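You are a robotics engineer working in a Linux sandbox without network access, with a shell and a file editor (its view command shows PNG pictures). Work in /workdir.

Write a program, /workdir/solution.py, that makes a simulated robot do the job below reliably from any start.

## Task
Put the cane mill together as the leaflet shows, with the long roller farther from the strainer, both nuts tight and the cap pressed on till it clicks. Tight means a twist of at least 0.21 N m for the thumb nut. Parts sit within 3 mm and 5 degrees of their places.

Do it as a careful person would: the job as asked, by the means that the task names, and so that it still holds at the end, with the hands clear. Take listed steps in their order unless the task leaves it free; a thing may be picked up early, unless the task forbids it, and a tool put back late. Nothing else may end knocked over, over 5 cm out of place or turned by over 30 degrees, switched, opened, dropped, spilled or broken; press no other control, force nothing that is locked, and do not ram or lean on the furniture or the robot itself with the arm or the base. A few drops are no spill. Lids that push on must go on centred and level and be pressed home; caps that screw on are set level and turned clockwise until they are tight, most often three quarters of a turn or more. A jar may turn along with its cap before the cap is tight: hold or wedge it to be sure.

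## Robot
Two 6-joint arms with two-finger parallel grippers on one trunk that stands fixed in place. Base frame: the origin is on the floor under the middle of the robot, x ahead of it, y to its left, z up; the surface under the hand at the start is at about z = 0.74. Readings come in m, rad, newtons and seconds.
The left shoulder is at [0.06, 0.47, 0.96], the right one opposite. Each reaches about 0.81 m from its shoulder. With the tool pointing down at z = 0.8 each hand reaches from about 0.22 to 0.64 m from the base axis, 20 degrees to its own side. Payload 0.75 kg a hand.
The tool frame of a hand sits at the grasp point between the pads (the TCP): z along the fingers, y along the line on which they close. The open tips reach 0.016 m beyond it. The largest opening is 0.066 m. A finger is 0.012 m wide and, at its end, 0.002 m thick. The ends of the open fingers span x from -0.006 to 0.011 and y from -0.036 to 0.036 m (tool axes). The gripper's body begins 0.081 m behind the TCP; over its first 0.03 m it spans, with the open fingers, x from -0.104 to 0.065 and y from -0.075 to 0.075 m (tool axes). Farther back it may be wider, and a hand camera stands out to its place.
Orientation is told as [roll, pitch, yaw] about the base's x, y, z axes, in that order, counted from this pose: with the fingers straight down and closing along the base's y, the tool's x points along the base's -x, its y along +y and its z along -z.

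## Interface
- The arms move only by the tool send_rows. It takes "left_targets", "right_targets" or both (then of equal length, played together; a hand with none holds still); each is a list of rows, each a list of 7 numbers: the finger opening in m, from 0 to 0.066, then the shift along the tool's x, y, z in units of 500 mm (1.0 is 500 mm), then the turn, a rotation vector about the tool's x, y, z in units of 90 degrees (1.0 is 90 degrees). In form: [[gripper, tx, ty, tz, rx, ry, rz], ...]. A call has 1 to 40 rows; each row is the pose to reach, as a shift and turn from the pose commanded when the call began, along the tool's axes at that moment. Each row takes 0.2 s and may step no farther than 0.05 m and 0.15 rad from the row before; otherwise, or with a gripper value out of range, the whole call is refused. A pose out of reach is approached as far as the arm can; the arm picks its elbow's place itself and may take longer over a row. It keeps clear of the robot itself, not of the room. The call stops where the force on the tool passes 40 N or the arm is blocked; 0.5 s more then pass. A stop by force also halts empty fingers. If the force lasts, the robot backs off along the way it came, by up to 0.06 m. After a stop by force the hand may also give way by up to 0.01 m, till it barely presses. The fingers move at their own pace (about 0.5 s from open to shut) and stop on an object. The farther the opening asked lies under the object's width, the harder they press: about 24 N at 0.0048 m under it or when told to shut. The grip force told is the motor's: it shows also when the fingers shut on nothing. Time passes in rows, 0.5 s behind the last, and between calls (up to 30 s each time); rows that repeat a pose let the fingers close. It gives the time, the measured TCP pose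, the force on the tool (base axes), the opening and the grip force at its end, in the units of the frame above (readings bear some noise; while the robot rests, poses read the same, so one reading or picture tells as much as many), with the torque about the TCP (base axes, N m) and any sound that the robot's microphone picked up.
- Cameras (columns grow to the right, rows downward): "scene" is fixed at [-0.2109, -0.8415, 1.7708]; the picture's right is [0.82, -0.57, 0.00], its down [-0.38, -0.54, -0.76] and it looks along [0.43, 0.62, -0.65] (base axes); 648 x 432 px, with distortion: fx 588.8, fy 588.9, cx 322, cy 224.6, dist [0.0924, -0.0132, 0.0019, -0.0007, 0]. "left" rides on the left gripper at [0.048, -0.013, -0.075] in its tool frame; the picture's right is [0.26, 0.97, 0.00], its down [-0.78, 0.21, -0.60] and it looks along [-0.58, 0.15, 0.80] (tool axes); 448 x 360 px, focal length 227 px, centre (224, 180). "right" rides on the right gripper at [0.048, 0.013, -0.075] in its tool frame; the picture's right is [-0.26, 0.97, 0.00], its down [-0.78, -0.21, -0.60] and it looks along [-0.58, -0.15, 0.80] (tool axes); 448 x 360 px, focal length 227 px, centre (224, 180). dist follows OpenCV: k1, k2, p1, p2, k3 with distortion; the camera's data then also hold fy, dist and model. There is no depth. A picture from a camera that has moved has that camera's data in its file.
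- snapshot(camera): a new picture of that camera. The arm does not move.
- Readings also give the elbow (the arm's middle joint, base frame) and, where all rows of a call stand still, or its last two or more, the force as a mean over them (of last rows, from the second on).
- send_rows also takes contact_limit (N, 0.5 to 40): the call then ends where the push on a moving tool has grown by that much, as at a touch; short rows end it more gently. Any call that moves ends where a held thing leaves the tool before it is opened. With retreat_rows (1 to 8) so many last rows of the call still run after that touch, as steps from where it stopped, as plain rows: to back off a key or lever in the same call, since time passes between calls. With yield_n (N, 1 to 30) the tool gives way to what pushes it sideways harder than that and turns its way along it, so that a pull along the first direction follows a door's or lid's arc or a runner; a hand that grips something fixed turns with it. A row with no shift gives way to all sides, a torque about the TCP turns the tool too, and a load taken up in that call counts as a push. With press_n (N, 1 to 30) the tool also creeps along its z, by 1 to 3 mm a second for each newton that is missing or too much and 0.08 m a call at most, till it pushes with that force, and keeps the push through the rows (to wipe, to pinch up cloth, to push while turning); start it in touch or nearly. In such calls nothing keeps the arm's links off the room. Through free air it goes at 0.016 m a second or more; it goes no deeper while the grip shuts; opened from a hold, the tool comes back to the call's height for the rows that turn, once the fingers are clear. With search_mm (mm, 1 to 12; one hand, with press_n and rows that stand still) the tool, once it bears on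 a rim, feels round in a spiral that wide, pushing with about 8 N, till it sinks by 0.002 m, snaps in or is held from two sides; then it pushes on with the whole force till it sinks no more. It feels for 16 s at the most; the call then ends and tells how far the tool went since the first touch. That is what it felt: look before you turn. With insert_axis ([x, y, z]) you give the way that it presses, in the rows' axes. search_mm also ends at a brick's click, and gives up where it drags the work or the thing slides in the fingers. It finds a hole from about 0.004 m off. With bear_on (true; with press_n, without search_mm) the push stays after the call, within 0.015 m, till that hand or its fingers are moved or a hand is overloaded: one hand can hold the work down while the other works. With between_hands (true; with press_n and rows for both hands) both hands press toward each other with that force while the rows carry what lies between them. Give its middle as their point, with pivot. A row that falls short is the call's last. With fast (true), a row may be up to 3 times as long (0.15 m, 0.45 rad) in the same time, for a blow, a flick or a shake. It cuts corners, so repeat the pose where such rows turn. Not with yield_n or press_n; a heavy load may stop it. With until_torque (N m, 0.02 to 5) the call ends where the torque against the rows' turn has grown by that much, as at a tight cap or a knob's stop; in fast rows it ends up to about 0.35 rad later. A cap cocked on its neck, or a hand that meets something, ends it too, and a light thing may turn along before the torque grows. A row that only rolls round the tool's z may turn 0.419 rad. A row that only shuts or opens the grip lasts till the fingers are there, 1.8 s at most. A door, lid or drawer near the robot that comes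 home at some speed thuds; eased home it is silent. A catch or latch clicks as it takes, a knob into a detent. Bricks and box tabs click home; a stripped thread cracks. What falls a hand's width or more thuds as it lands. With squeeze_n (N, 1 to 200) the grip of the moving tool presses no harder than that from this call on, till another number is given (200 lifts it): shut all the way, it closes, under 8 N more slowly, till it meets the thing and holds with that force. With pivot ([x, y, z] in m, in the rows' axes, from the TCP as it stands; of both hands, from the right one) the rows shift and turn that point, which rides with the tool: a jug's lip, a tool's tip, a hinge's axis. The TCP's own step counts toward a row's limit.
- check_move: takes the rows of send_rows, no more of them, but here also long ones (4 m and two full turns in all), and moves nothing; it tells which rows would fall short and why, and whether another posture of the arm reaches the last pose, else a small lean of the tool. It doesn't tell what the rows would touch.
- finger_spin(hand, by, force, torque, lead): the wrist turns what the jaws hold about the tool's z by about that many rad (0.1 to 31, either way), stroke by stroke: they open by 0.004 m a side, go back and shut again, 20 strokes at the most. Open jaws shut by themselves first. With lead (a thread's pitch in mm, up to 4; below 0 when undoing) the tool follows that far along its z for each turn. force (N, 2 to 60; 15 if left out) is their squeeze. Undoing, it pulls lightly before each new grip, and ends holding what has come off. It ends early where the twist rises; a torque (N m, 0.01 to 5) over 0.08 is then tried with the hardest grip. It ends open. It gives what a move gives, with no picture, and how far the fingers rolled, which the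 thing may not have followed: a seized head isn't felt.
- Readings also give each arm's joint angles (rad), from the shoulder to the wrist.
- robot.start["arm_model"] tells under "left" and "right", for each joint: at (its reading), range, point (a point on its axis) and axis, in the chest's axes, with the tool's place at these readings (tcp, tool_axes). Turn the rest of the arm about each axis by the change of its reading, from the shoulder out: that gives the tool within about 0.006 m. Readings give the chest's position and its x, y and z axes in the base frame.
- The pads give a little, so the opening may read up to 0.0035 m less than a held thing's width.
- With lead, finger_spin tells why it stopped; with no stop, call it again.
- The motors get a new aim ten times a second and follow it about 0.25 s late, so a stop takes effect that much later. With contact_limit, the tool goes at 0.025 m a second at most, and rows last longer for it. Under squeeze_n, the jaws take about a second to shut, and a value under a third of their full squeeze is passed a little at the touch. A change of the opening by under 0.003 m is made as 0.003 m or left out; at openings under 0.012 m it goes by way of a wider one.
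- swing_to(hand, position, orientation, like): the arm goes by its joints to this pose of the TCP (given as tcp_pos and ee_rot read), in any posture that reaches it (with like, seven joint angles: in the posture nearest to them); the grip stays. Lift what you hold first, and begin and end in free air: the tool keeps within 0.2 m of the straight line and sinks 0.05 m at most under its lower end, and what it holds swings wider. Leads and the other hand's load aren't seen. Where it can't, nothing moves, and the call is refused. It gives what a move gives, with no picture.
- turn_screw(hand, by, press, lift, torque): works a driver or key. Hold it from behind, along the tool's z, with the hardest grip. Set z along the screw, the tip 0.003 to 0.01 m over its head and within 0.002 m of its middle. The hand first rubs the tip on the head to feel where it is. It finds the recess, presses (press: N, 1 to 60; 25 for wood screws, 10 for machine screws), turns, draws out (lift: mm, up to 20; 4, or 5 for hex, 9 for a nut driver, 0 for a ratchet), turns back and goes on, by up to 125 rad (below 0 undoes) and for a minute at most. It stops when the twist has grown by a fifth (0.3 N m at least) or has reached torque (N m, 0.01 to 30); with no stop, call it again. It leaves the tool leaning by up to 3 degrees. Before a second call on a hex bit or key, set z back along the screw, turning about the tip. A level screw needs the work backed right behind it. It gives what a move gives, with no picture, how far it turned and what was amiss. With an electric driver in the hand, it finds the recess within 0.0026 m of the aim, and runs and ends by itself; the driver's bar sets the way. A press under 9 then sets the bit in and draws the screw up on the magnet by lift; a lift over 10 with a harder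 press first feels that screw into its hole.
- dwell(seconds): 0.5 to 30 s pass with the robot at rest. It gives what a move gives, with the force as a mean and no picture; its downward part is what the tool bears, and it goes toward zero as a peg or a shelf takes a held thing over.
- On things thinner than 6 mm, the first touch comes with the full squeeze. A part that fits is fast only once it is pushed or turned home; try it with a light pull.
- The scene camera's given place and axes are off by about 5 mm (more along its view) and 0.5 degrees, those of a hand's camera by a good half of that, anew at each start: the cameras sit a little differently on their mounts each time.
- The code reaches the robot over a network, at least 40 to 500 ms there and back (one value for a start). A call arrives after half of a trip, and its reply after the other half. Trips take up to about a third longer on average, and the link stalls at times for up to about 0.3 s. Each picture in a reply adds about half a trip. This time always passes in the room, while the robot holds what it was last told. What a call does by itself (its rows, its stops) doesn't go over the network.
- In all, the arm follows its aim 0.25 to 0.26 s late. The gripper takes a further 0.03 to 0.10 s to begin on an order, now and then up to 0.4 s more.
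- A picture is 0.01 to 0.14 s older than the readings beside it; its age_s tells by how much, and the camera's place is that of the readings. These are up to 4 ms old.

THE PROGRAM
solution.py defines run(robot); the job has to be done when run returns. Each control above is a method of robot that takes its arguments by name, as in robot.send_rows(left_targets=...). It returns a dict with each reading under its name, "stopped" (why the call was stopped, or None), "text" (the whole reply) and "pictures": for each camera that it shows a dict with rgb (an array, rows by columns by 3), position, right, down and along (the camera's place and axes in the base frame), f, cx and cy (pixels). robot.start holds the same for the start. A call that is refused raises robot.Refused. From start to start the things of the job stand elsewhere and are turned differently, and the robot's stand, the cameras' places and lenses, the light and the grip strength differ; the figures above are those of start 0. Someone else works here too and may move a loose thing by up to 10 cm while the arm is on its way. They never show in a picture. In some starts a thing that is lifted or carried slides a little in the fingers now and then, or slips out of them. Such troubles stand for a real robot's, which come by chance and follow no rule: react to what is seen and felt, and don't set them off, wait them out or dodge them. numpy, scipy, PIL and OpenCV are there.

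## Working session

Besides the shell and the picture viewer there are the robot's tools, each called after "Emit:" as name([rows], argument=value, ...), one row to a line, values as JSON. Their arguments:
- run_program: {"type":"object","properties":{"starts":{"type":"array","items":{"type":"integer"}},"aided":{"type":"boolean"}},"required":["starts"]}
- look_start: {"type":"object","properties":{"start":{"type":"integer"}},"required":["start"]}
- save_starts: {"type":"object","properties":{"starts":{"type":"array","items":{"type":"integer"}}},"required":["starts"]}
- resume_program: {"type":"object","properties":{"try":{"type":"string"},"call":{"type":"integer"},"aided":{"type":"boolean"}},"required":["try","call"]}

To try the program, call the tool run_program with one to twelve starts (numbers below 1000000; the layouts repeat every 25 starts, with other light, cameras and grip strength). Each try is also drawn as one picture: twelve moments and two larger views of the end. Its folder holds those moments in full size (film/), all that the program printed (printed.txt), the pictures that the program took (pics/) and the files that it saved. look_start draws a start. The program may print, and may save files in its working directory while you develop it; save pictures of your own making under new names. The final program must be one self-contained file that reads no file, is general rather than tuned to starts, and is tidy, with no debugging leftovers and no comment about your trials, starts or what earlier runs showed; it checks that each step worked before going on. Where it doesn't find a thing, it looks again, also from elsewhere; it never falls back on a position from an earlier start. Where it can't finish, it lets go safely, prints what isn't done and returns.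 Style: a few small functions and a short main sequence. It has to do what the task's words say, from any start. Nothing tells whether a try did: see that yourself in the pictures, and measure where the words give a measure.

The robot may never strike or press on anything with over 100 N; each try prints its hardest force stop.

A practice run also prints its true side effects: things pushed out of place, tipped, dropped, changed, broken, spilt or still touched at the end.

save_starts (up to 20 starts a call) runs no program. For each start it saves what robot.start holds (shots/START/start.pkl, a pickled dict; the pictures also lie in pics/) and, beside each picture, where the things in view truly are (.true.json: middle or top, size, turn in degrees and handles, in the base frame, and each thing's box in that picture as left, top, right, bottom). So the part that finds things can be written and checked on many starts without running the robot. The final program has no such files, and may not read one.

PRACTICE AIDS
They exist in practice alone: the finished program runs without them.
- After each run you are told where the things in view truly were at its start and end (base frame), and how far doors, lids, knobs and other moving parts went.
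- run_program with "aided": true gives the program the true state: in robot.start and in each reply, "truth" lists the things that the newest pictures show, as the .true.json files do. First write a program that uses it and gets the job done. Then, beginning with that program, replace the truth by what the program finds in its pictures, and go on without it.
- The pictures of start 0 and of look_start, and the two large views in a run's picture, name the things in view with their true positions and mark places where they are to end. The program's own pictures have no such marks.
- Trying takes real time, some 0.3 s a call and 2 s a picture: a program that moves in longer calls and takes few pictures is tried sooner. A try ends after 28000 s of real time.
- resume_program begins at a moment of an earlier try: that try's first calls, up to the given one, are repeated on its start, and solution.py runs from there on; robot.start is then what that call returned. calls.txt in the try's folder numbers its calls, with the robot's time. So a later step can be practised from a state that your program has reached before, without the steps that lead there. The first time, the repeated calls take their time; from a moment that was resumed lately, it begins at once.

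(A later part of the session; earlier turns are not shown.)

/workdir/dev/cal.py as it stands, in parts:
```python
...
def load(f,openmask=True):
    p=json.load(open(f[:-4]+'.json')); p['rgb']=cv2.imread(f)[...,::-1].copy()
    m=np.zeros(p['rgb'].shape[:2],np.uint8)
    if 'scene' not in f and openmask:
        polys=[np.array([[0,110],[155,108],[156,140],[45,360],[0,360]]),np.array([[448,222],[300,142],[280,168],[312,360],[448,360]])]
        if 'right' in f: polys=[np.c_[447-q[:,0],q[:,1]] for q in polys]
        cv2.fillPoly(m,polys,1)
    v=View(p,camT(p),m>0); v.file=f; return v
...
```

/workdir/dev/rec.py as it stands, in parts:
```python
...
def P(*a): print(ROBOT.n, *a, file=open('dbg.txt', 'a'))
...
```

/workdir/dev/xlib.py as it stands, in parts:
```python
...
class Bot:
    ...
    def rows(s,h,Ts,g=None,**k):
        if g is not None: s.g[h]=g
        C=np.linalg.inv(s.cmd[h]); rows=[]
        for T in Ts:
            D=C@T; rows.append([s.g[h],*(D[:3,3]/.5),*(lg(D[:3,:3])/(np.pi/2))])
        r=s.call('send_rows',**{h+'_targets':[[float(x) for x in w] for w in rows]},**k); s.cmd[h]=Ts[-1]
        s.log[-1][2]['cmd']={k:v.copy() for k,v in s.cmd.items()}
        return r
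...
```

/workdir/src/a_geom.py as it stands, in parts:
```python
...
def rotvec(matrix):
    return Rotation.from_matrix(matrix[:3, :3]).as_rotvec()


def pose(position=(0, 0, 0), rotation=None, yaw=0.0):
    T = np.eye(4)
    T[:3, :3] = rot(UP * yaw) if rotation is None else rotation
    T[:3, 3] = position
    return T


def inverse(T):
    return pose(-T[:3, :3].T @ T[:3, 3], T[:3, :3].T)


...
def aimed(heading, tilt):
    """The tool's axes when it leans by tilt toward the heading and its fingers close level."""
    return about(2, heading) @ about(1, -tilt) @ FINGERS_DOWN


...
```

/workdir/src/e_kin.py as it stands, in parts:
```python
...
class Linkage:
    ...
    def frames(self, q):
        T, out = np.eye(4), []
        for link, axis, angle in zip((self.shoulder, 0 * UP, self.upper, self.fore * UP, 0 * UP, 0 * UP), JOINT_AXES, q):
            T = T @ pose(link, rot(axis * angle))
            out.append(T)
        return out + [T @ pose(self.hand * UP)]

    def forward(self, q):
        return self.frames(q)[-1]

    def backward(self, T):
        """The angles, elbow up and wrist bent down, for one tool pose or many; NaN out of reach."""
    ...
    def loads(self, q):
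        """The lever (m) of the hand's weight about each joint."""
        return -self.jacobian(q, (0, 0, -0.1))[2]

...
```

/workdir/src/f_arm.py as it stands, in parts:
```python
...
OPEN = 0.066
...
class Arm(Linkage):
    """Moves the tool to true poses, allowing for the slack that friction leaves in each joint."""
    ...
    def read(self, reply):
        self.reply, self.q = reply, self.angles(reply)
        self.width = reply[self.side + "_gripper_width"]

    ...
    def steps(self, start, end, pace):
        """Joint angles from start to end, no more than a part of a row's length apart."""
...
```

```bash
cd /workdir && cat src/f_arm.py src/g_plan.py src/h_calib.py
```

```text
# ---------------------------------------------------------------- moving an arm

OPEN = 0.066
PAD = np.array([3.5, 0, 11]) * MM
ROW_SHIFT, ROW_TURN, MOST_ROWS, SETTLING_ROWS = 0.049, 0.147, 40, 3
STIFFNESS, STRAIN_SHARES = np.array([43, 265, 227, 10, 37, 10]), np.array([1, 1, 0.85, 1, 0.6, 0])


class Arm(Linkage):
    """Moves the tool to true poses, allowing for the slack that friction leaves in each joint."""

    def __init__(self, robot, side):
        super().__init__(robot.start, side)
        self.robot, self.opening = robot, OPEN
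        self.read(robot.start)
        self.heading, self.wanted, self.aim = np.zeros(6), self.q, self.q

    def read(self, reply):
        self.reply, self.q = reply, self.angles(reply)
        self.width = reply[self.side + "_gripper_width"]

    @property
    def tool(self):
        return self.true_pose(self.q)

    def slack(self, q, heading):
        """How far the joints stay from their aim while they turn this way."""
        lever = self.loads(q)
        middle = np.array([0, 0.044 * lever[1], 0.018 * lever[2], 0, 0.001, 0])
        return middle - heading * np.array([0.0018, 0.002 + 0.033 * lever[1], 0.0063, 0.0013, 0.0028, 0.0024])

    def steps(self, start, end, pace):
        """Joint angles from start to end, no more than a part of a row's length apart."""
        gap = difference(self.forward(end), self.forward(start))
        count = max(np.linalg.norm(gap[:3]) / ROW_SHIFT, np.linalg.norm(gap[3:]) / ROW_TURN, *np.abs(end - start) / 0.2) / pace
        count = int(count) + 1
        while True:
            angles = np.linspace(start, end, count + 1)
            poses = [self.forward(q) for q in angles]
            gaps = np.array([difference(a, b) for a, b in zip(poses, poses[1:])]).reshape(-1, 2, 3)
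            if np.all(np.linalg.norm(gaps, axis=2) < [ROW_SHIFT, ROW_TURN]):
                return list(angles[1:])
            count += 1

    def send(self, aims, openings, **options):
        origin = inverse(self.forward(self.aim))
        shifts = [origin @ self.forward(aim) for aim in aims]
        rows = [[opening, *T[:3, 3] / 0.5, *rotvec(T) / (np.pi / 2)] for opening, T in zip(openings, shifts)]
        self.read(self.robot.send_rows(**{self.side + "_targets": np.array(rows, float).tolist()}, **options))
        self.aim, self.opening = aims[-1], openings[-1]
        return self.reply["stopped"]

    def follow(self, path, opening=None, pace=0.8, free=True, **options):
        """Goes through joint readings. In free air, the readings at the end correct the aim."""
        aims, opening = [self.aim], self.opening if opening is None else opening
        for q in path:
            turn = q - self.wanted
            self.heading = np.where(np.abs(turn) > 0.0003, np.sign(turn), self.heading)
            taut = self.wanted - self.slack(self.wanted, self.heading)
            if np.abs(taut - aims[-1]).max() > 0.012:
                aims += self.steps(aims[-1], taut, 1.0)
            aims += self.steps(aims[-1], q - self.slack(q, self.heading), pace)
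            self.wanted = q
        aims += aims[-1:] * SETTLING_ROWS
        for first in range(1, len(aims), MOST_ROWS):
            batch = aims[first:first + MOST_ROWS]
            stopped = self.send(batch, [opening] * len(batch), **options)
            if stopped:
                self.heading = np.zeros(6)
                break
        if free or stopped:
            self.relax()
        return stopped

    def glide(self, T, opening=None, step=0.02, **options):
        """Goes straight to a true pose."""
        start = self.true_pose(self.wanted)
        gap = difference(T, start)
        count = 1 + int(max(np.linalg.norm(gap[:3]) / step, np.linalg.norm(gap[3:]) / 0.1))
        return self.follow([self.readings_for(moved(start, gap[:3] * t, gap[3:] * t)) for t in np.arange(1, count + 1) / count],
                           opening, **options)

    def with_elbow(self, elbow, T, point):
        """The readings that bring a point of the tool to its place in pose T, with the elbow at this angle."""
        q, others = self.wanted.copy(), [0, 1, 3, 4, 5]
        q[2], weights = elbow, np.array([1, 1, 1, 0.005, 0.005, 0.005])
        for _ in range(3):
            gap = difference(T @ pose(point), self.true_pose(q) @ pose(point))
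            J = self.jacobian(q + self.misreading(q), point)
            q[others] += np.linalg.lstsq(J[:, others] * weights[:, None], gap * weights, rcond=None)[0]
        return q

    def nudge(self, T, point=PAD, opening=None, free=True):
        """A short, exact move of a point of the tool. The tool leans a little rather than let a big joint turn back."""
        exact, still = self.readings_for(T), self.with_elbow(self.wanted[2], T, point)
        bend = exact[2] - self.wanted[2]
        share = 1.0 if bend * self.heading[2] > 0 else 0.0
        if still[1] > max(self.wanted[1], exact[1]):
            share = min(share, 0.6 * (still[1] - self.wanted[1]) / (still[1] - exact[1]))
        q = self.with_elbow(self.wanted[2] + share * bend, T, point)
        if np.linalg.norm(difference(T, self.true_pose(q))[3:]) > 0.03:
            return self.glide(T, opening, 0.004, free=free)
        count = 1 + int(np.linalg.norm(T[:3, 3] - self.true_pose(self.wanted)[:3, 3]) / 0.003)
        return self.follow(np.linspace(self.wanted, q, count + 1)[1:], opening, free=free)

    def swayed(self, aim, point, shifts):
        """The aim changed so that the wrist shifts a point of the tool by each of these level shifts."""
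        J = self.jacobian(self.q + self.misreading(self.q), point)[:2, 3:5]
        aims = np.tile(aim, (len(shifts), 1))
        aims[:, 3:5] += np.asarray(shifts)[:, :2] @ J @ np.linalg.inv(J.T @ J + 0.001 * np.eye(2))
        return list(aims)

    def wiggle(self, size, point):
        """Rubs a point of the tool about, quickly along the arm and slowly across it, where the arm is softer."""
        phase, outward = np.linspace(0, 2 * np.pi, 33)[1:, None], about(2, self.q[0])
        shifts = (size + 0.001) * np.sin(8 * phase) * outward[:, 0] + 2 * size * np.sin(phase) * outward[:, 1]
        aims = self.swayed(self.aim, point, shifts) + [self.aim] * SETTLING_ROWS
        return self.send(aims, [self.opening] * len(aims))

    def lean(self, force, point, sways=()):
        """Bears straight down with a point of the tool by straining each joint as that force would, and eases off.

        Meanwhile the wrist sways that point by these level shifts. Gives the tool's pose under the load.
        """
        strain = self.jacobian(self.q + self.misreading(self.q), point)[2] * -force / STIFFNESS * STRAIN_SHARES
        self.heading = np.where(np.abs(strain) > 0.004, np.sign(strain), self.heading)
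        rest = self.q - self.slack(self.q, self.heading)
        aims = self.steps(self.aim, rest, 1) + list(np.linspace(rest, rest + strain, 3 + int(force / 4))[1:])
        for aim in self.swayed(aims[-1], point, sways) if len(sways) else []:
            aims += list(np.linspace(aims[-1], aim, 4)[1:]) + [aim]
        aims += aims[-1:] * SETTLING_ROWS
        stopped = self.send(aims, [self.opening] * len(aims))
        pressed = self.tool
        P('  lean', force, self.reply.get(self.side + '_mean force'), extra(self.reply))  # dbg
        self.aim = self.q if stopped else self.aim
        aims = list(np.linspace(self.aim, self.q - self.slack(self.q, self.heading), 4)[1:])
        self.send(aims, [self.opening] * len(aims))
        self.wanted = self.q
        return pressed

    def relax(self):
        """Takes the pose that the tool has come to as the one wanted."""
        self.wanted, self.aim = self.q, self.q - self.slack(self.q, self.heading)

    def grip(self, opening, rows=3):
        self.send([self.aim] * rows, [opening] * rows)

    def look(self):
        picture = self.robot.snapshot(camera=self.side)["pictures"][self.side]
        self.q = self.sharpened(self.q, camera_pose(picture) @ inverse(self.given_mount))
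        view = View(picture, self.mount)
        view.mask = finger_mask(view, self.width)
        view.picture, view.q, view.camera = picture, self.q, self.tool @ self.mount
        return view


# ---------------------------------------------------------------- choosing grasps

HEADINGS = 24
LOW_TILTS, ALL_TILTS = (-30, -15, 0, 10, 20, 28, 35, 41), (-30, -15, 0, 10, 20, 28, 35, 41, 50, 60, 70, 80, 90)


class Grip:
    """A way to hold a part: where the fingertips end on it and its width there (mm), from which sides and how steeply."""

    def __init__(self, tips, width, sides=range(HEADINGS), tilts=LOW_TILTS, cost=0.0):
        self.width, self.opening = width * MM, min(OPEN, (width + 12) * MM)
        tilt, heading = np.meshgrid(np.radians(tilts), np.array(sides) * 2 * np.pi / HEADINGS)
        self.tilts, self.tools = tilt.ravel(), np.tile(np.eye(4), (tilt.size, 1, 1))
        self.tools[:, :3, :3] = aimed(heading.ravel(), self.tilts)
        self.tools[:, :3, 3] = np.array(tips) * MM - self.tools[:, :3, :3] @ PAD
        self.tools = raised(self.tools, 0.005 * (np.cos(self.tilts) + np.abs(np.sin(self.tilts))))
        self.costs = cost + 0.2 * np.abs(self.tilts - 0.2)


ENDS, FLANKS = (6, 18), (0, 12)
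ROLLER_GRIPS = [Grip((0, 0, 60), 46, tilts=ALL_TILTS), Grip((0, 0, 86), 14.6, tilts=ALL_TILTS, cost=0.15)]
GRIPS = {
    "bush": [Grip((0, 0, 8.5), 31.5)],
    "strainer": [Grip((0, 0, 27), 12, tilts=ALL_TILTS)],
    "long roller": ROLLER_GRIPS,
    "short roller": ROLLER_GRIPS,
    "guide": [Grip((15, 0, 66), 52, FLANKS, ALL_TILTS), Grip((15, 0, 72.5), 4, ENDS, ALL_TILTS, cost=0.2)],
    "bridge": [Grip((0, y, 1.5), 48, ENDS, cost=abs(y) / 150) for y in (0, -20, 20, -45, 45)],
    "nut": [Grip((0, 0, 5), 30)],
    "gear": [Grip((0, 0, 11), 26)],
    "crank": [Grip((0, 0, 4), 26.6)],
    "cap": [Grip((0, 0, 4), 24)],
}
SYMMETRY = {"guide": 1, "bridge": 2, "gear": 4, "crank": 4}
RISE = {"bush": 20, "strainer": 22, "long roller": 26, "short roller": 26, "guide": 23, "bridge": 72,
        "nut": 22, "gear": 58, "crank": 36, "cap": 20}


def turns_of(kind, T):
    """The poses in which a part fits as well as in T."""
    count = SYMMETRY.get(kind, HEADINGS)
    return [T @ pose(yaw=2 * np.pi * k / count) for k in range(count)]


def merits(arm, terrain, tools, opening, rise):
    """How well the arm reaches each tool pose from above and keeps clear there: 1 is well, under 0 not at all."""
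    merit = np.minimum(np.minimum(arm.ease(arm.backward(tools)), arm.ease(arm.backward(raised(tools, rise))) + 0.15), 1)
    near = np.flatnonzero(merit > 0)
    if len(near):
        merit[near] = np.minimum(merit[near], (terrain.clearance(tools[near], gripper_balls(opening)) - 0.001) / 0.008)
    return merit


@functools.cache
def fitting(kind, grip):
    """Which of a grip's tool poses keep clear of the part itself."""
    T = pose([0.5, 0, TABLE_Z + 0.2])
    return Terrain([SHAPES[kind].at(T)]).clearance(T @ grip.tools, gripper_balls(grip.opening)) > 0.002


class Plan:
    def __init__(self, score, arm, grip, tool, goal):
        self.score, self.arm, self.grip, self.tool, self.goal = score, arm, grip, tool, goal


def grasp_merits(arm, terrain, kind, grip, poses, rise):
    """The merit of each of a grip's tool poses (columns) with the part in each of these poses (rows)."""
    tools = (np.array(poses)[:, None] @ grip.tools).reshape(-1, 4, 4)
    _, first, back = np.unique(np.round(tools[:, :3].reshape(-1, 12) + 1.23e-6, 4), axis=0, return_index=True, return_inverse=True)
    merit = merits(arm, terrain, tools[first], grip.opening, rise)[back].reshape(len(poses), -1)
    return np.where(fitting(kind, grip), merit, -1)


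def plan_carry(arms, terrain, kind, start, goals, rise, drop=0.0):
    """The best arm and grasp for taking a part from its start straight to one of the goals."""
    best = Plan(-1, None, None, None, None)
    for arm in arms:
        for grip in GRIPS[kind]:
            here = grasp_merits(arm, terrain, kind, grip, [start], 0.03)[0]
            if here.max() > 0:
                there = grasp_merits(arm, terrain, kind, grip, raised(np.array(goals), drop), rise - drop)
                worst = np.minimum(here, there)
                scores = np.where(worst > 0, worst + 0.1 * (here + there) + 0.3 * np.exp(-grip.costs / 0.3) * np.minimum(1, 2 * worst), -1)
                g, k = np.unravel_index(scores.argmax(), scores.shape)
                if scores[g, k] > best.score:
                    best = Plan(scores[g, k], arm, grip, grip.tools[k], goals[g])
                    best.info = here[k], there[g, k], np.degrees(grip.tilts[k])
    return best


# ---------------------------------------------------------------- learning the arms' errors

ERROR_SPREAD = np.r_[np.full(6, 0.04), np.full(4, 0.02)]
SIGHTING_SPREAD = np.array([0.0007] * 3 + [0.004] * 3)
MILL_MIDDLE = pose([0, 0, 0.06])


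def finger_edges(opening):
    lines = np.array([[[8.6, 0.2, 16], [-1.2, 0.15, 16]], [[8.6, 1.2, 16], [14.9, 14.9, -15]],
                      [[-1.2, 0.15, 16], [-15.5, 4, -25]]]) * MM + [0, opening / 2, 0]
    lines = np.r_[lines, lines * [1, -1, 1]]
    return Shape(np.concatenate([lines, np.tile([UP, -UP], (len(lines), 1, 1))], 1))


def find_mount(arm, pictures):
    """Places the hand's camera by where it sees the open fingers; the pictures' mean blurs all else."""
    view = View({**pictures[0], "rgb": np.mean([picture["rgb"] for picture in pictures], 0)}, arm.given_mount)
    edges, doubt = finger_edges(OPEN), [0.005] * 3 + [0.004] * 3
    fits = [fit(edges, pose(unit(view.eye) * depth), [view], doubt, search=20, reaches=(6, 4, 2)) for depth in np.arange(-15, 16, 3) * MM]
    T, found, _ = fit(edges, max(fits, key=lambda result: result[1])[0], [view], doubt, reaches=(2,))
    arm.mount = inverse(T) @ arm.given_mount
    return found


def calibrate(arms, sightings, mill):
    """Sets the arms' errors so that their sightings (arm, readings, mill in the camera's frame) agree on the mill's pose."""
    prior = 1 / np.r_[ERROR_SPREAD, ERROR_SPREAD, 0.05, 0.05, 0.05] ** 2
    for tolerance in np.geomspace(60, 3, 7):
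        H, g = np.diag(prior), -prior * np.r_[arms[0].errors, arms[1].errors, 0, 0, 0]
        for arm, q, seen in sightings:
            frames = arm.frames(q + arm.misreading(q))
            T = frames[-1] @ arm.mount @ seen @ MILL_MIDDLE
            axes = np.array([F[:3, :3] @ axis for F, axis in zip(frames, JOINT_AXES)])
            joints = np.c_[np.cross(axes, T[:3, 3] - np.array(frames)[:6, :3, 3]), axes].T
            J, first = np.zeros((6, 23)), 10 * arms.index(arm)
            J[:, first:first + 10] = np.c_[joints, (joints * arm.loads(q))[:, 1:5]]
            J[[0, 1, 5], [20, 21, 22]] = -1
            J, gap = J / SIGHTING_SPREAD[:, None], difference(mill @ MILL_MIDDLE, T) / SIGHTING_SPREAD
            weight = 1 / (1 + gap @ gap / tolerance ** 2)
            H, g = H + weight * J.T @ J, g + weight * J.T @ gap
        step = np.linalg.solve(H, g)
        arms[0].errors, arms[1].errors = arms[0].errors + step[:10], arms[1].errors + step[10:20]
        mill = moved(mill, [*step[20:22], 0], UP * step[22])
    return mill
```

```bash
cd /workdir && cat dev/rec.py dev/world.py dev/cell1.py dev/x7.py dev/x11.py build.py dev/src.py
```

```text
import pickle, time, traceback, os
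np.set_printoptions(precision=1, suppress=True, linewidth=200)
class Recorder:
    def __init__(s, robot):
        s.robot, s.start, s.Refused = robot, robot.start, robot.Refused; s.first = 0
        s.log = [('start', {}, s.slim(robot.start))]; s.truth = robot.start.get('truth', []); s.last = robot.start; s.views = []
    @property
    def n(s): return s.first + len(s.log) - 1
    def slim(s, r):
        d = {a: b for a, b in r.items() if a != 'pictures'}
        d['pictures'] = {c: {a: b for a, b in p.items() if a != 'rgb'} for c, p in r['pictures'].items()}
        return d
    def __getattr__(s, n):
        def call(**k):
            r = getattr(s.robot, n)(**k)
            s.log.append((n, k, s.slim(r))); s.truth = r.get('truth', s.truth)
            if 'left_tcp_pos' in r: s.last = r
            return r
        return call
    def save(s):
        pickle.dump(s.log, open('log.pkl', 'wb')); pickle.dump(s.views, open('views.pkl', 'wb'))
class Dump(pickle.Pickler):
    def persistent_id(s, o):
        if isinstance(o, Recorder): return ('robot',)
        if isinstance(o, type) and globals().get(o.__name__) is o: return ('class', o.__name__)
        if isinstance(o, Grip): return next(('grip', k, g.index(o)) for k, g in GRIPS.items() if o in g)
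class Undump(pickle.Unpickler):
    def persistent_load(s, p): return ROBOT if p[0] == 'robot' else globals()[p[1]] if p[0] == 'class' else GRIPS[p[1]][p[2]]
def checkpoint(label, **state):
    Dump(open(f'ck_{ROBOT.n}.pkl', 'wb')).dump(state); P('#ck', label)
def resumed():
    if 'arm_model' in ROBOT.start and ROBOT.start.get('time_s', 1) == 0: return None
    d, n = open('/workdir/dev/resume.txt').read().split(); ROBOT.first = int(n)
    return Undump(open(f'/workdir/runs/{d}/ck_{n}.pkl', 'rb')).load()
def P(*a): print(ROBOT.n, *a, file=open('dbg.txt', 'a'))
def extra(r): return [l for l in r['text'].split('\n') if not l.startswith(('left_', 'right_', 'left joints', 'right joints', 'truth', 'chest', 'time', 'stops so'))] or ''
def mm(d): return np.round(np.asarray(d) * 1e3, 1)
def run(robot):
    global ROBOT
    ROBOT = r = Recorder(robot); t = time.time(); c = time.process_time()
    try: experiment(r)
    except Exception: print(traceback.format_exc()[-500:]); P(traceback.format_exc())
    r.save(); print('calls', r.n, 'real s', round(time.time() - t), 'cpu', round(time.process_time() - c))
NAMES={'bronze bush':'bush','juice strainer':'strainer','feed guide':'guide','long roller':'long roller','short roller':'short roller','mill gear':'gear','mill bridge':'bridge','mill crank':'crank','thumb nut':'nut','shaft cap':'cap'}
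MIDDLE={'bush':(0,0,9.5),'strainer':(0,0,20),'guide':(2,0,40),'long roller':(0,0,77.5),'short roller':(0,0,63.7),'gear':(0,0,11),'bridge':(0,0,5),'crank':(52.5,0,29),'nut':(0,0,8),'cap':(0,0,8.5)}
def from_truth(T):
    parts=[];mill=None;others=[]
    for t in T:
        c=np.array(t['centre']); a=np.radians(t['yaw']); k=NAMES.get(t['name'])
        if 'base' in t['name']: mill=pose([c[0]+.018,c[1],TABLE_Z])
        elif k is None:
            s=np.array(t['size'])*500; others.append(block(-s[0],s[0],-s[1],s[1],-s[2],s[2]).at(pose(c,yaw=a)))
        else:
            R=rot(UP*(a+(np.pi/2 if k in('guide','bridge') else 0)))
            P=pose(c-R@np.array(MIDDLE[k])*MM,R)
            if t.get('tilt',0)<3: P[2,3]=TABLE_Z if abs(P[2,3]-TABLE_Z)<.003 else P[2,3]
            parts.append([k,P,t])
    return mill,parts,others
STEPS=[('bush',0,SEAT_Y,47.3),('bush',0,-SEAT_Y,47.3),('strainer',-46.5,-72.4,32),('long roller',0,SEAT_Y,49.3),('short roller',0,-SEAT_Y,49.3),('guide',-51.1,0,44),('bridge',0,0,137.1),
 ('bush',0,SEAT_Y,136.3),('bush',0,-SEAT_Y,136.3),('nut',0,POST_Y,147.6),('nut',0,-POST_Y,147.6),('gear',0,SEAT_Y,155.3),('gear',0,-SEAT_Y,155.3),('crank',0,SEAT_Y,177.3),('cap',0,SEAT_Y,193)]
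class Part:
    def __init__(self, kind, T): self.kind, self.pose, self.placed = kind, T, False
    @property
    def shape(self): return SHAPES[self.kind].at(self.pose)
def azimuth(arm, p): return np.arctan2(p[1] - arm.shoulder[1], p[0] - arm.shoulder[0])
def viewpoint(arm, target, distance, R):
    ray = unit(np.array([0, -0.3, 1]))
    return pose(target - R @ (arm.mount[:3, 3] + arm.mount[:3, :3] @ ray * distance), R)
class Cell:
    def __init__(s, robot):
        s.robot = robot; s.arms = [Arm(robot, h) for h in ('left', 'right')]; s.last = None
        for a in s.arms: find_mount(a, [robot.start['pictures'][a.side]])
    def terrain(s, without=None):
        return Terrain([BASE.at(s.mill)] + s.others + [p.shape for p in s.parts if p is not without])
    def assembly(s, without=None):
        return sum((SHAPES[p.kind].at(inverse(s.mill) @ p.pose) for p in s.parts if p.placed and p is not without), BASE)
    def travel(s, arm, T, terrain, load=None, opening=None):
        goal = arm.readings_for(T); balls = gripper_balls(arm.width if opening is None else opening)
        if load is not None:
            pts = edge_points(load, 1); pts = pts[::max(1, len(pts) // 200)]; balls = np.r_[balls, np.c_[pts, np.full(len(pts), 0.002)]]
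        def cost(a, b):
            tools = np.array([arm.true_pose(q) for q in np.linspace(a, b, 2 + int(np.abs(a - b).max() / 0.06))])
            return np.sum(np.maximum(0.04 - terrain.clearance(tools, balls), 0) ** 2) * 1e4 + np.abs(a - b)[:3].max()
        up = np.array([0, -1.0, 0, 0, 0, 0]); lifts = (0, 0.1, 0.22, 0.4)
        first = [cost(arm.q, arm.q + a * up) for a in lifts]; last = [cost(goal + a * up, goal) for a in lifts]
        _, a, b = min((first[i] + last[j] + cost(arm.q + a * up, goal + b * up), a, b) for i, a in enumerate(lifts) for j, b in enumerate(lifts))
        st = arm.follow(([arm.q + a * up] if a else []) + ([goal + b * up] if b else []) + [goal], opening)
        if st: P('travel stopped', st); raise Setback('blocked')
    def glide(s, arm, T, opening=None, **k):
        st = arm.glide(T, opening, **k)
        if st: P('glide stopped', st)
        return st
    def home(s, arm):
        s.travel(arm, pose([0.3, arm.shoulder[1] * 0.95, 1.08], aimed(0, 0.2)), s.terrain(), opening=OPEN)
    def use(s, arm):
        if s.last and s.last is not arm: s.home(s.last)
        s.last = arm
    def learn(s):
        views = []; ter = s.terrain(); target = apply(s.mill, [0, 0, 0.05])
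        for arm in s.arms: s.home(arm)
        for arm in s.arms:
            mine = []
            for dist, head, tilt, spin in ((.42, 0, .3, 0), (.3, .7, .25, .5), (.27, 0, .3, 1.0), (.26, 0, .45, 0), (.27, 0, .3, -1.0), (.3, -.7, .25, -.5), (.36, 0, .6, 0)):
                for extra in (0, .1, .2, .3, .4):
                    T = viewpoint(arm, target, dist, aimed(azimuth(arm, target) + head, tilt + extra) @ rot(UP * spin))
                    T = raised(T, max(0, .97 - T[2, 3]))
                    if arm.ease(arm.backward(T)) > .4: break
                else: P('no view'); continue
                s.travel(arm, T, ter); mine.append(arm.look())
            find_mount(arm, [v.picture for v in mine]); views += [(arm, v) for v in mine]; s.home(arm)
        for rd in range(3):
            S = []; F = []
            for arm, v in views:
                v.camera = arm.true_pose(v.q) @ arm.mount
                if rd == 0:
                    tries = [fit(BASE, moved(s.mill, turn=v.camera[:3, 2] * a), [v], [.015] * 3 + [.04] * 3, search=28, reaches=(8, 6, 4, 2)) for a in (-.06, 0, .06)]
                    T, f, c = max(tries, key=lambda t: t[1])
                else: T, f, c = fit(BASE, s.mill, [v], [.005] * 3 + [.015] * 3, reaches=(5, 3, 2))
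                S.append((arm, v.q, inverse(v.camera) @ T)); F.append(f)
            s.mill = calibrate(s.arms, S, s.mill)
        r = np.array([difference(a.true_pose(q) @ a.mount @ z @ MILL_MIDDLE, s.mill @ MILL_MIDDLE) for a, q, z in S])
        P('mill', mm(s.mill[:2, 3]), mm(yaw_of(s.mill)), 'res', mm(r.std(0)), 'found', np.round(np.mean(F), 2))
        s.sightings = S
    def note(s, what, arm, v, kind, T, f):
        s.robot.views.append(dict(what=what, call=s.robot.n, side=arm.side, q=v.q, camera=v.camera, mount=arm.mount, errors=arm.errors, width=arm.width, kind=kind, T=T, f=f, picture=v.picture, mask=v.mask,
                                  placed=[(p.kind, inverse(s.mill) @ p.pose) for p in s.parts if p.placed]))
    def see(s, arm, part, doubt, search):
        v = arm.look(); oth = sum((p.shape for p in s.parts if p is not part and np.linalg.norm(p.pose[:3, 3] - part.pose[:3, 3]) < .2), BASE.at(s.mill))
        T, f, c = fit(SHAPES[part.kind], part.pose, [v], doubt, oth, search=search, reaches=(6, 4, 3, 2))
        if f < .4:
            t = min((t for t in from_truth(s.robot.truth)[1] if t[0] == part.kind), key=lambda t: np.linalg.norm(t[1][:3, 3] - part.pose[:3, 3])); part.pose = t[1]; P('MOVED', f); raise Setback('moved')
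        P(' see', mm(difference(T, part.pose)), 'f %.2f' % f, c); s.note('table', arm, v, part.kind, T, f); part.pose = T
    def take(s, part, plan):
        arm = plan.arm; R = part.pose[:3, :3]; tool0 = part.pose @ plan.tool; s.use(arm)
        def tool():
            T = pose(part.pose[:3, 3], R if part.kind not in SYMMETRY else rot(UP * yaw_of(part.pose @ inverse(pose(rotation=R)))) @ R)
            return T @ plan.tool
        top = edge_points(part.shape)[:, 2].max(); h = max(.045, top + .03 - tool0[2, 3])
        while arm.ease(arm.backward(raised(tool0, h))) < .1 and h > .03: h -= .01
        s.travel(arm, raised(tool0, h), s.terrain(), opening=OPEN)
        s.see(arm, part, [.01, .01, .004, .008, .008, .08], 30)
        if s.glide(arm, raised(tool(), .012), plan.grip.opening): raise Setback('hit')
        s.see(arm, part, [.003, .003, .003, .008, .008, .03], 6)
        if arm.nudge(tool()): raise Setback('hit')
        e = difference(arm.tool, tool()); arm.grip(0, 4); held = inverse(arm.tool) @ part.pose
        P(' grasp err', mm(e), 'width', mm(arm.width))
        if abs(arm.width - plan.grip.width) > .004: raise Setback('missed')
        s.glide(arm, raised(arm.tool, .03))
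        s.held = held; s.in_hand(arm, part, arm.look(), [.002, .0015, .002, .02, .04, .02])
    def in_hand(s, arm, part, v, doubt, quiet=False):
        cam = v.camera; v.camera = arm.mount
        T, f, c = fit(SHAPES[part.kind], s.held, [v], doubt, search=5, reaches=(4, 3, 2)); d = difference(T, s.held)
        if not quiet or np.abs(d[:3]).max() > .001 or np.abs(d[3:]).max() > .02: P(' hand', mm(d), 'f %.2f' % f, c, 'w', mm(arm.width))
        s.note('hand', arm, v, part.kind, T, f); v.camera = cam; s.held = T
    def truth(s, part, near):
        T = [t for t in s.robot.truth if NAMES.get(t['name']) == part.kind]
        if T:
            t = min(T, key=lambda t: np.linalg.norm(t['centre'] - near[:3, 3])); P('  TRUTH', t['centre'], t['yaw'], t.get('tilt'), t['foot_top_z'])
    def target(s, part, plan, h):
        G = s.seen @ inverse(s.mill) @ plan.goal
        if part.kind not in SYMMETRY: G = G @ pose(yaw=yaw_of(inverse(G) @ plan.goal @ plan.tool @ s.held))
        return raised(G @ inverse(s.held), h)
    def error(s, part, plan): return difference(plan.arm.tool @ s.held, s.target(part, plan, 0) @ s.held)
    def measure(s, part, plan, search=0, tag=''):
        arm = plan.arm; v = arm.look(); s.in_hand(arm, part, v, [.001, .001, .001, .015, .03, .015], True)
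        s.seen, f, c = fit(s.assembly(), s.seen, [v], [.003] * 3 + [.008] * 3, SHAPES[part.kind].at(arm.tool @ s.held), search=search, reaches=(4, 3, 2))
        s.note('mill', arm, v, 'base', s.seen, f); e = s.error(part, plan)
        if search or tag: P(' mill', mm(difference(s.seen, s.mill))[:3], 'f %.2f' % f, 'ERR', mm(e), tag)
        return e
    def hover(s, part, plan, entry):
        arm = plan.arm; s.seen = s.mill; h = entry + .04
        while arm.ease(arm.backward(s.target(part, plan, h))) < .1 and h > entry + .016: h -= .004
        s.travel(arm, s.target(part, plan, h), s.terrain(part), SHAPES[part.kind].at(s.held))
        s.glide(arm, s.target(part, plan, entry + .015)); e = s.measure(part, plan, 5)
        arm.nudge(s.target(part, plan, min(e[2] - .002, entry + .01)), s.held[:3, 3]); e = s.measure(part, plan); log = []
        for i in range(6):
            off = np.linalg.norm(e[:2])
            if off < .0006 and e[2] < entry + .005: break
            h = e[2] - np.clip((e[2] - entry - .002) / 2.5, .0005, .003) if e[2] > entry + .0005 else entry + .008
            arm.nudge(s.target(part, plan, h), s.held[:3, 3]); e = s.error(part, plan); log.append(mm(e[:3]).tolist())
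        P(' servo', log)
    def lower(s, part, plan, heights, yaw=0):
        arm = plan.arm; log = []; arm.wanted = arm.q; foot = s.held[:3, 3]
        for h in heights:
            arm.nudge(s.target(part, plan, h * MM), foot, free=False); e = s.error(part, plan); log.append((h, mm(e[:3]).tolist()))
            for size in (1.2, 2.2):
                if e[2] > (h + 2.5) * MM: arm.wiggle(size * MM, foot); e = s.error(part, plan); log.append(('wig', mm(e[:3]).tolist()))
            if e[2] > (h + 2.5) * MM: break
        P(' lower', log); return e[2] <= (h + 2.5) * MM
    def push(s, part, plan, top, width, forces):
        arm = plan.arm; G = s.seen @ inverse(s.mill) @ part.pose; R = arm.tool[:3, :3]
        corners = np.array([[8.6, 0, 16], [-1.2, 0, 16]]) * MM; z = corners @ R[2]; w = np.exp(-(z - z.min()) / .001); tip = w @ corners / w.sum()
        T = pose(apply(G, [0, 0, top * MM]) - R @ tip, R); d = unit(np.cross(R[:, 1], UP)); d *= np.sign(d @ (T[:3, 3] - arm.shoulder))
        err = lambda A: mm((apply(A, tip) - apply(T, tip)) @ np.c_[d, np.cross(UP, d), UP])
        s.glide(arm, raised(T, .018)); arm.nudge(raised(T, .011), tip, width * MM); arm.nudge(raised(T, .007), tip); arm.nudge(raised(T, .002), tip)
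        P(' touch', err(arm.tool))
        for f, *sw in forces:
            A = arm.lean(f, tip, [d * x * MM for x in sw]); P(' leant', err(A)); s.truth(part, plan.goal)
    def press(s, arm, rows=10, **k):
        t0 = arm.reply['time_s']; A = arm.tool; st = arm.send([arm.aim] * rows, [arm.opening] * rows, insert_axis=(arm.tool[:3, :3].T @ -UP).tolist(), **k)
        r = arm.reply
        P(' press', k, 'dt %.1f' % (r['time_s'] - t0), 'went', mm(difference(arm.tool, A)), r[arm.side + '_wrist_force'], 'w', mm(arm.width), extra(r))
        arm.heading = np.sign(arm.readings_for(raised(arm.tool, -.002)) - arm.readings_for(arm.tool)); arm.wanted = arm.q; arm.aim = arm.q - arm.slack(arm.q, arm.heading)
    def release(s, part, plan):
        arm = plan.arm; part.pose = s.mill @ inverse(s.seen) @ s.target(part, plan, 0) @ s.held; part.placed = True
        arm.grip(plan.grip.opening - .002); arm.wanted = arm.q; arm.aim = arm.q - arm.slack(arm.q, arm.heading)
    def inspect(s, part, plan, up=.045):
        arm = plan.arm; s.glide(arm, raised(arm.tool, up), max(arm.opening, .03)); asm = s.assembly(part)
        v = arm.look(); T, f, c = fit(asm, s.seen, [v], [.003] * 3 + [.008] * 3, part.shape, search=5, reaches=(4, 3, 2)); G = T @ inverse(s.mill) @ part.pose
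        s.note('mill', arm, v, 'base', T, f)
        T2, f2, c2 = fit(SHAPES[part.kind], G, [v], [.0007, .0007, .004, .03, .03, .1], asm.at(T), search=6); s.note('placed', arm, v, part.kind, T2, f2)
        P(' placed', mm(difference(T2, G)), 'f %.2f %.2f' % (f, f2)); s.truth(part, plan.goal)
        part.pose = part.pose @ pose(yaw=yaw_of(inverse(G) @ T2))
    def choose(s, i, yaw=0):
        k, x, y, z = STEPS[i]; G = s.mill @ pose(np.array([x, y, z]) * MM, yaw=yaw); rise = (ENTRY[i] + 12) * MM
        plan, part = max(((plan_carry(s.arms, s.terrain(p), k, p.pose, turns_of(k, G), rise, dict(bush=.005).get(k, .001)), p) for p in s.parts if p.kind == k and not p.placed), key=lambda t: t[0].score)
        P('=====', i, k, plan.arm.side, np.round(plan.info, 2), 'w', plan.grip.width); return part, plan, ENTRY[i] * MM
ENTRY = [11, 11, 12, 17, 17, 15, 67, 68, 41, 14, 14, 49, 22, 27, 12]
def begin(robot):
    c = Cell(robot); c.mill, parts, c.others = from_truth(robot.start['truth']); c.parts = [Part(k, T) for k, T, _ in parts]
    c.others.append(block(-36, 36, -85, 85, 0, 24).at(c.mill @ pose([.06, .275, 0]))); c.learn(); return c
def fetch(c, i, yaw=0):
    for attempt in range(3):
        part, plan, entry = c.choose(i, yaw)
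        try: c.take(part, plan); return part, plan, entry
        except Setback as e: P('setback', e); c.glide(plan.arm, raised(plan.arm.tool, .04), OPEN)
def experiment(robot):
    st = resumed(); c, first = (st['c'], st['i']) if st else (begin(robot), 0)
    for i in range(first, 9):
        checkpoint('step', c=c, i=i)
        part, plan, entry = fetch(c, i); c.hover(part, plan, entry); arm = plan.arm; k = part.kind
        checkpoint('hover', c=c, i=i, part=part, plan=plan)
        hs = dict(bush=[6], strainer=[7, 2], guide=[10, 2], bridge=[60, 50, 40, 32, 27, 19, 12, 3]).get(k, [12, 7, 2])
        if i in (7, 8): hs = [62, 50, 35, 24, 14, 6] if i == 7 else [35, 24, 14, 6]
        ok = c.lower(part, plan, hs); e = c.measure(part, plan, tag='end'); c.truth(part, plan.goal)
        if not ok: checkpoint('stuck', c=c, i=i, part=part, plan=plan)
        if not ok and k not in ('bush', 'guide'): return
        c.release(part, plan)
        if k == 'bush': c.push(part, plan, 19, 21, [(13, 9, -2, 6)])
        c.inspect(part, plan, .1 if 'roller' in k else .035 if i < 6 else .07)
    checkpoint('step', c=c, i=9)
def experiment(robot):
    st = resumed(); c = st['c']; part, plan, entry = c.choose(3); c.take(part, plan); arm = plan.arm
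    arm.glide(raised(arm.tool, .14)); az = .4; A = about(2, az)
    def at(r, z, tilt, swing=0):
        T = pose(arm.shoulder * [1, 1, 0] + A @ [r, 0, z], aimed(az, tilt)); w = apply(T, [0, 0, -arm.hand])
        return pose(w, rot(UP * swing)) @ pose(-w) @ T
    def X(q): return mm((np.array(arm.frames(q))[[2, 4, 6], :3, 3] - arm.shoulder) @ A[:, 0]).round().tolist()
    for r, z, tilt in ((.64, .88, 1.2), (.68, .88, 1.2), (.72, .88, 1.2), (.75, .88, 1.2), (.62, .85, .7), (.66, .85, .7), (.70, 1.05, 1.2)):
        if arm.follow([arm.readings_for(at(.4, 1.08, .7))], pace=.4): P('stopped'); return
        if arm.follow([arm.readings_for(at(r, z + .05, tilt)), arm.readings_for(at(r, z, tilt))], pace=.5): P('stopped out'); return
        q0 = arm.q; a0 = arm.aim; base = arm.readings_for(at(r, z, tilt)); log = []; freed = False
        for sw in (0, .4, .7, 1.0, 1.25, 1.5, 1.75, 2.0):
            path = []
            for x in np.linspace(log[-1][0] if log else 0, sw, 6):
                a = a0.copy(); a[3:] += (arm.readings_for(at(r, z, tilt, x)) - base)[3:]; a[1] -= .085; path += arm.steps(path[-1] if path else arm.aim, a, .6)
            stp = arm.send(path + path[-1:] * 3, [0.] * (len(path) + 3)); d = float(q0[1] - arm.q[1]); log.append((sw, round(d, 3), X(arm.q)[2]))
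            if stp: P(stp)
            if d > .02 or stp: break
        P('r', r, z, tilt, 'x', X(q0), log); arm.heading[1] = -1; arm.relax()
        q = arm.q.copy(); q[1] -= .3; q[2] += .25
        if d < .02:
            q = arm.q.copy(); q[2] += .2; arm.follow([q], pace=.3); q[1] -= .3; q[2] += .25
        if arm.follow([q], pace=.25): P('no way back'); return
import sys,glob
args=[a for a in sys.argv[1:] if a!='--final']
text=''.join(open(f).read() for f in sorted(glob.glob('/workdir/src/*.py')))
if '--final' in sys.argv: text=''.join(l for l in text.splitlines(True) if not l.rstrip().endswith('# dbg'))
for n in args: text+='\n\n'+open(f'/workdir/dev/{n}.py').read()
compile(text,'solution.py','exec')
open('/workdir/solution.py','w').write(text)
import glob,sys,pickle,time,json
sys.path.insert(0,'/workdir/dev')
for f in sorted(glob.glob('/workdir/src/*.py')): exec(compile(open(f).read(),f,'exec'))
np.set_printoptions(precision=2,suppress=True,linewidth=200)
```

View /workdir/start0/pics/000_scene.png

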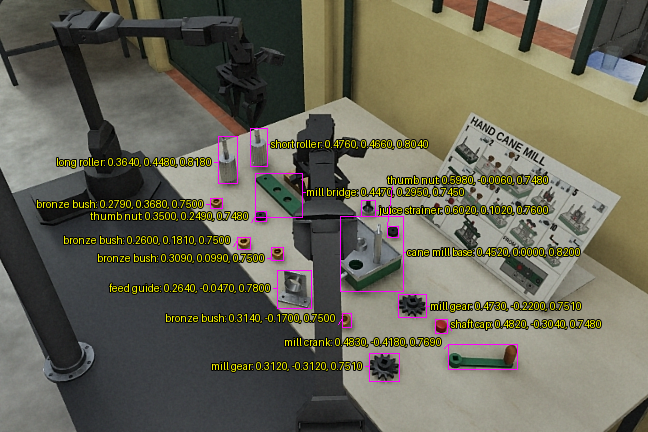

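```bash
cd /workdir && ls v runs shots/0 shots/0/pics; cat dev/tplan.py dev/layouts.py dev/vw.py; python -c "
import json
t=json.load(open('shots/5/pics/000_scene.true.json'));print(json.dumps(t)[:1500])"
```

```text
runs:
003_start0
004_start0
005_start0
006_start0
006_start1
006_start8
007_start0
008_start0
009_start0
010_start0
010_start1
011_start0
012_start0
013_start0
014_start0
014_start1
014_start2
015_start1
016_start0
016_start1
017_start0
017_start1
018_start1
019_start0
020_start0

shots/0:
pics
start.pkl

shots/0/pics:
000_left.json
000_left.png
000_left.true.json
000_right.json
000_right.png
000_right.true.json
000_scene.json
000_scene.png
000_scene.true.json

v:
a.png
b.png
c.png
d.png
lay.png
m0.png
m1.png
m2.png
s0.png
exec(open('/workdir/dev/src.py').read()); exec(open('/workdir/dev/world.py').read())
from layouts import layout
for s in map(int,sys.argv[1:]):
    st=pickle.load(open(f'/workdir/shots/{s}/start.pkl','rb')); arms=[Linkage(st,h) for h in('left','right')]
    mill,parts,others=from_truth(layout(s)); t=time.time()
    if mill is None: mill=pose([.52,0,TABLE_Z])
    if not any(o.edges[:,0,1].mean()>mill[1,3]+.1 for o in others): others.append(block(-36,36,-85,85,0,24).at(mill@pose([.06,.275,0])))
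    done=[]; out=[]
    for k,x,y,z in STEPS:
        G=mill@pose(np.array([x,y,z])*MM); best=None
        for p in parts:
            if p[0]==k:
                ter=Terrain([BASE.at(mill)]+others+done+[SHAPES[u[0]].at(u[1]) for u in parts if u is not p and u[2]['tilt']<3])
                pl=plan_carry(arms,ter,k,p[1],turns_of(k,G),(RISE[k] if not(k=='bush' and z>100) else 78)*MM)
                if best is None or pl.score>best[0].score: best=pl,p
        if best is None: out.append(k[:3]+':?'); done.append(SHAPES[k].at(G)); continue
        pl,p=best; parts=[u for u in parts if u is not p]; done.append(SHAPES[k].at(pl.goal if pl.arm else G))
        out.append(k[:3]+(':LY' if p[2]['tilt']>3 else ':XX' if pl.arm is None else ':%s%d/%.0f,%.0f'%(pl.arm.side[0],pl.info[2],pl.info[0]*9,pl.info[1]*9)))
    print(s,' '.join(out),'%.0fs'%(time.time()-t))
import sys; sys.path.insert(0,'/workdir')
from lay2 import *
def layout(s):
    T=things(s)
    if s+25<40:
        for t in things(s+25):
            if not any(u['name']==t['name'] and np.linalg.norm(np.subtract(u['centre'],t['centre']))<.01 for u in T): T.append(t)
    return T
if __name__=='__main__':
  for s in range(25):
    T=layout(s); b=[t for t in T if 'base' in t['name']]
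    L=np.array([.06,.47]);R=np.array([.06,-.47])
    d=lambda p:(np.linalg.norm(p[:2]-L),np.linalg.norm(p[:2]-R))
    far=[(t['name'].split()[-1][:5],'%.2f/%.2f'%d(np.array(t['centre']))) for t in T if min(d(np.array(t['centre'])))>.62 and 'base' not in t['name'] and 'leaf' not in t['name']]
    m=np.array(b[0]['centre'][:2])+[.018,0] if b else np.zeros(2)
    print(s,m.round(2),'L %.2f R %.2f'%d(m),len(T),far)
exec(open('/workdir/dev/src.py').read()); exec(open('/workdir/dev/cal.py').read().split('np.set_printoptions(precision=2,suppress=True,linewidth=200)')[1])
def views(run): return pickle.load(open(f'/workdir/runs/{run}/views.pkl','rb'))
def V(d): return View(d['picture'],d['camera'] if d['what']!='hand' else d['mount'],d['mask'])
def shape_of(d): return sum((SHAPES[k].at(T) for k,T in d['placed']),BASE) if d['kind']=='base' else SHAPES[d['kind']]
if __name__=='__main__':
    run,cols,scale,crop=sys.argv[1],int(sys.argv[2]),float(sys.argv[3]),int(sys.argv[4]); ims=[]
    for a in sys.argv[5:]:
        n,w=a.split(':')
        for d in views(run):
            if d['call']==int(n) and d['what'][0]==w[0]:
                v=V(d); v.file='%9s.png'%a; ims.append(draw(v,[shape_of(d).at(d['T'])],scale,crop or None))
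    sheet(ims,cols)
{"time_s": 0.0, "things": [{"name": "bronze bush", "centre": [0.34, 0.107, 0.75], "size": [0.032, 0.032, 0.019], "yaw": 4.0, "tilt": 0, "foot_top_z": [0.74, 0.759], "box": [235, 290, 252, 307]}, {"name": "bronze bush", "centre": [0.216, 0.072, 0.75], "size": [0.032, 0.032, 0.019], "yaw": -9.0, "tilt": 0, "foot_top_z": [0.74, 0.759], "box": [295, 313, 310, 328]}, {"name": "bronze bush", "centre": [0.538, -0.034, 0.75], "size": [0.032, 0.032, 0.019], "yaw": -114.0, "tilt": 0, "foot_top_z": [0.74, 0.759], "box": [222, 207, 236, 221]}, {"name": "bronze bush", "centre": [0.316, -0.298, 0.75], "size": [0.032, 0.032, 0.019], "yaw": -29.0, "tilt": 0, "foot_top_z": [0.74, 0.759], "box": [371, 192, 385, 205]}, {"name": "juice strainer", "centre": [0.287, -0.382, 0.76], "size": [0.041, 0.041, 0.04], "yaw": -39.0, "tilt": 0, "foot_top_z": [0.74, 0.78], "box": [400, 175, 418, 193]}, {"name": "feed guide", "centre": [0.266, -0.033, 0.78], "size": [0.074, 0.03, 0.08], "yaw": 71.0, "tilt": 0, "foot_top_z": [0.74, 0.82], "box": [301, 252, 340, 292]}, {"name": "long roller", "centre": [0.287, 0.209, 0.818], "size": [0.048, 0.048, 0.155], "yaw": 89.0, "tilt": 0, "foot_top_z": [0.74, 0.895], "box": [201, 300, 235, 362]}, {"name": "mill gear", "centre": [0.503, -0.477, 0.751], "size": [0.061, 0.061, 0.022], "yaw": -84.0, "tilt": 0, "foot_top_z": [0.74, 0.762], "box": [350, 128, 373, 145]}, {"name": "short roller", "centre": [0.493, 0.216, 0.764], "size": [0.048, 0.048, 0.128], "yaw": -108.0, "til
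```

```bash
cd /workdir
cat > dev/x12.py <<'EOF'
def both(robot, arms, paths):
    n = max(map(len, paths)) + 4; rows = {}
    for a, p in zip(arms, paths):
        p = p + p[-1:] * (n - len(p)); o = inverse(a.forward(a.aim))
        rows[a.side + '_targets'] = np.array([[OPEN, *T[:3, 3] / .5, *rotvec(T) / (np.pi / 2)] for T in (o @ a.forward(q) for q in p)]).tolist(); a.aim = p[-1]
    r = robot.send_rows(**rows)
    for a in arms: a.read(r)
    if r['stopped']: P(r['stopped'])
    return r['stopped']
def experiment(robot):
    arms = [Arm(robot, h) for h in ('left', 'right')]; out = []
    for r, tilt in ((.35, .2), (.55, .7), (.73, 1.3)):
        qs = [a.backward(pose(a.shoulder * [1, 1, 0] + [r, 0, 1.08], aimed(0, tilt))) for a in arms]
        if r > .7: qs = [np.array([0, .95, .75, 0, .3, 0]) for a in arms]
        for k, (d, rec) in enumerate(((-.12, 0), (0, 1), (-.12, -1), (0, 1), (-.12, -1))):
            if both(robot, arms, [a.steps(a.aim, q + d, .7) for a, q in zip(arms, qs)]): return
            if rec: out.append((r, rec, [(a.q, a.aim, a.loads(a.q), np.array(a.frames(a.q))[[2, 4, 6], 0, 3] - a.shoulder[0]) for a in arms]))
            pickle.dump(out, open('fr.pkl', 'wb'))
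EOF
python build.py rec x12
```

```text
(no output)
```

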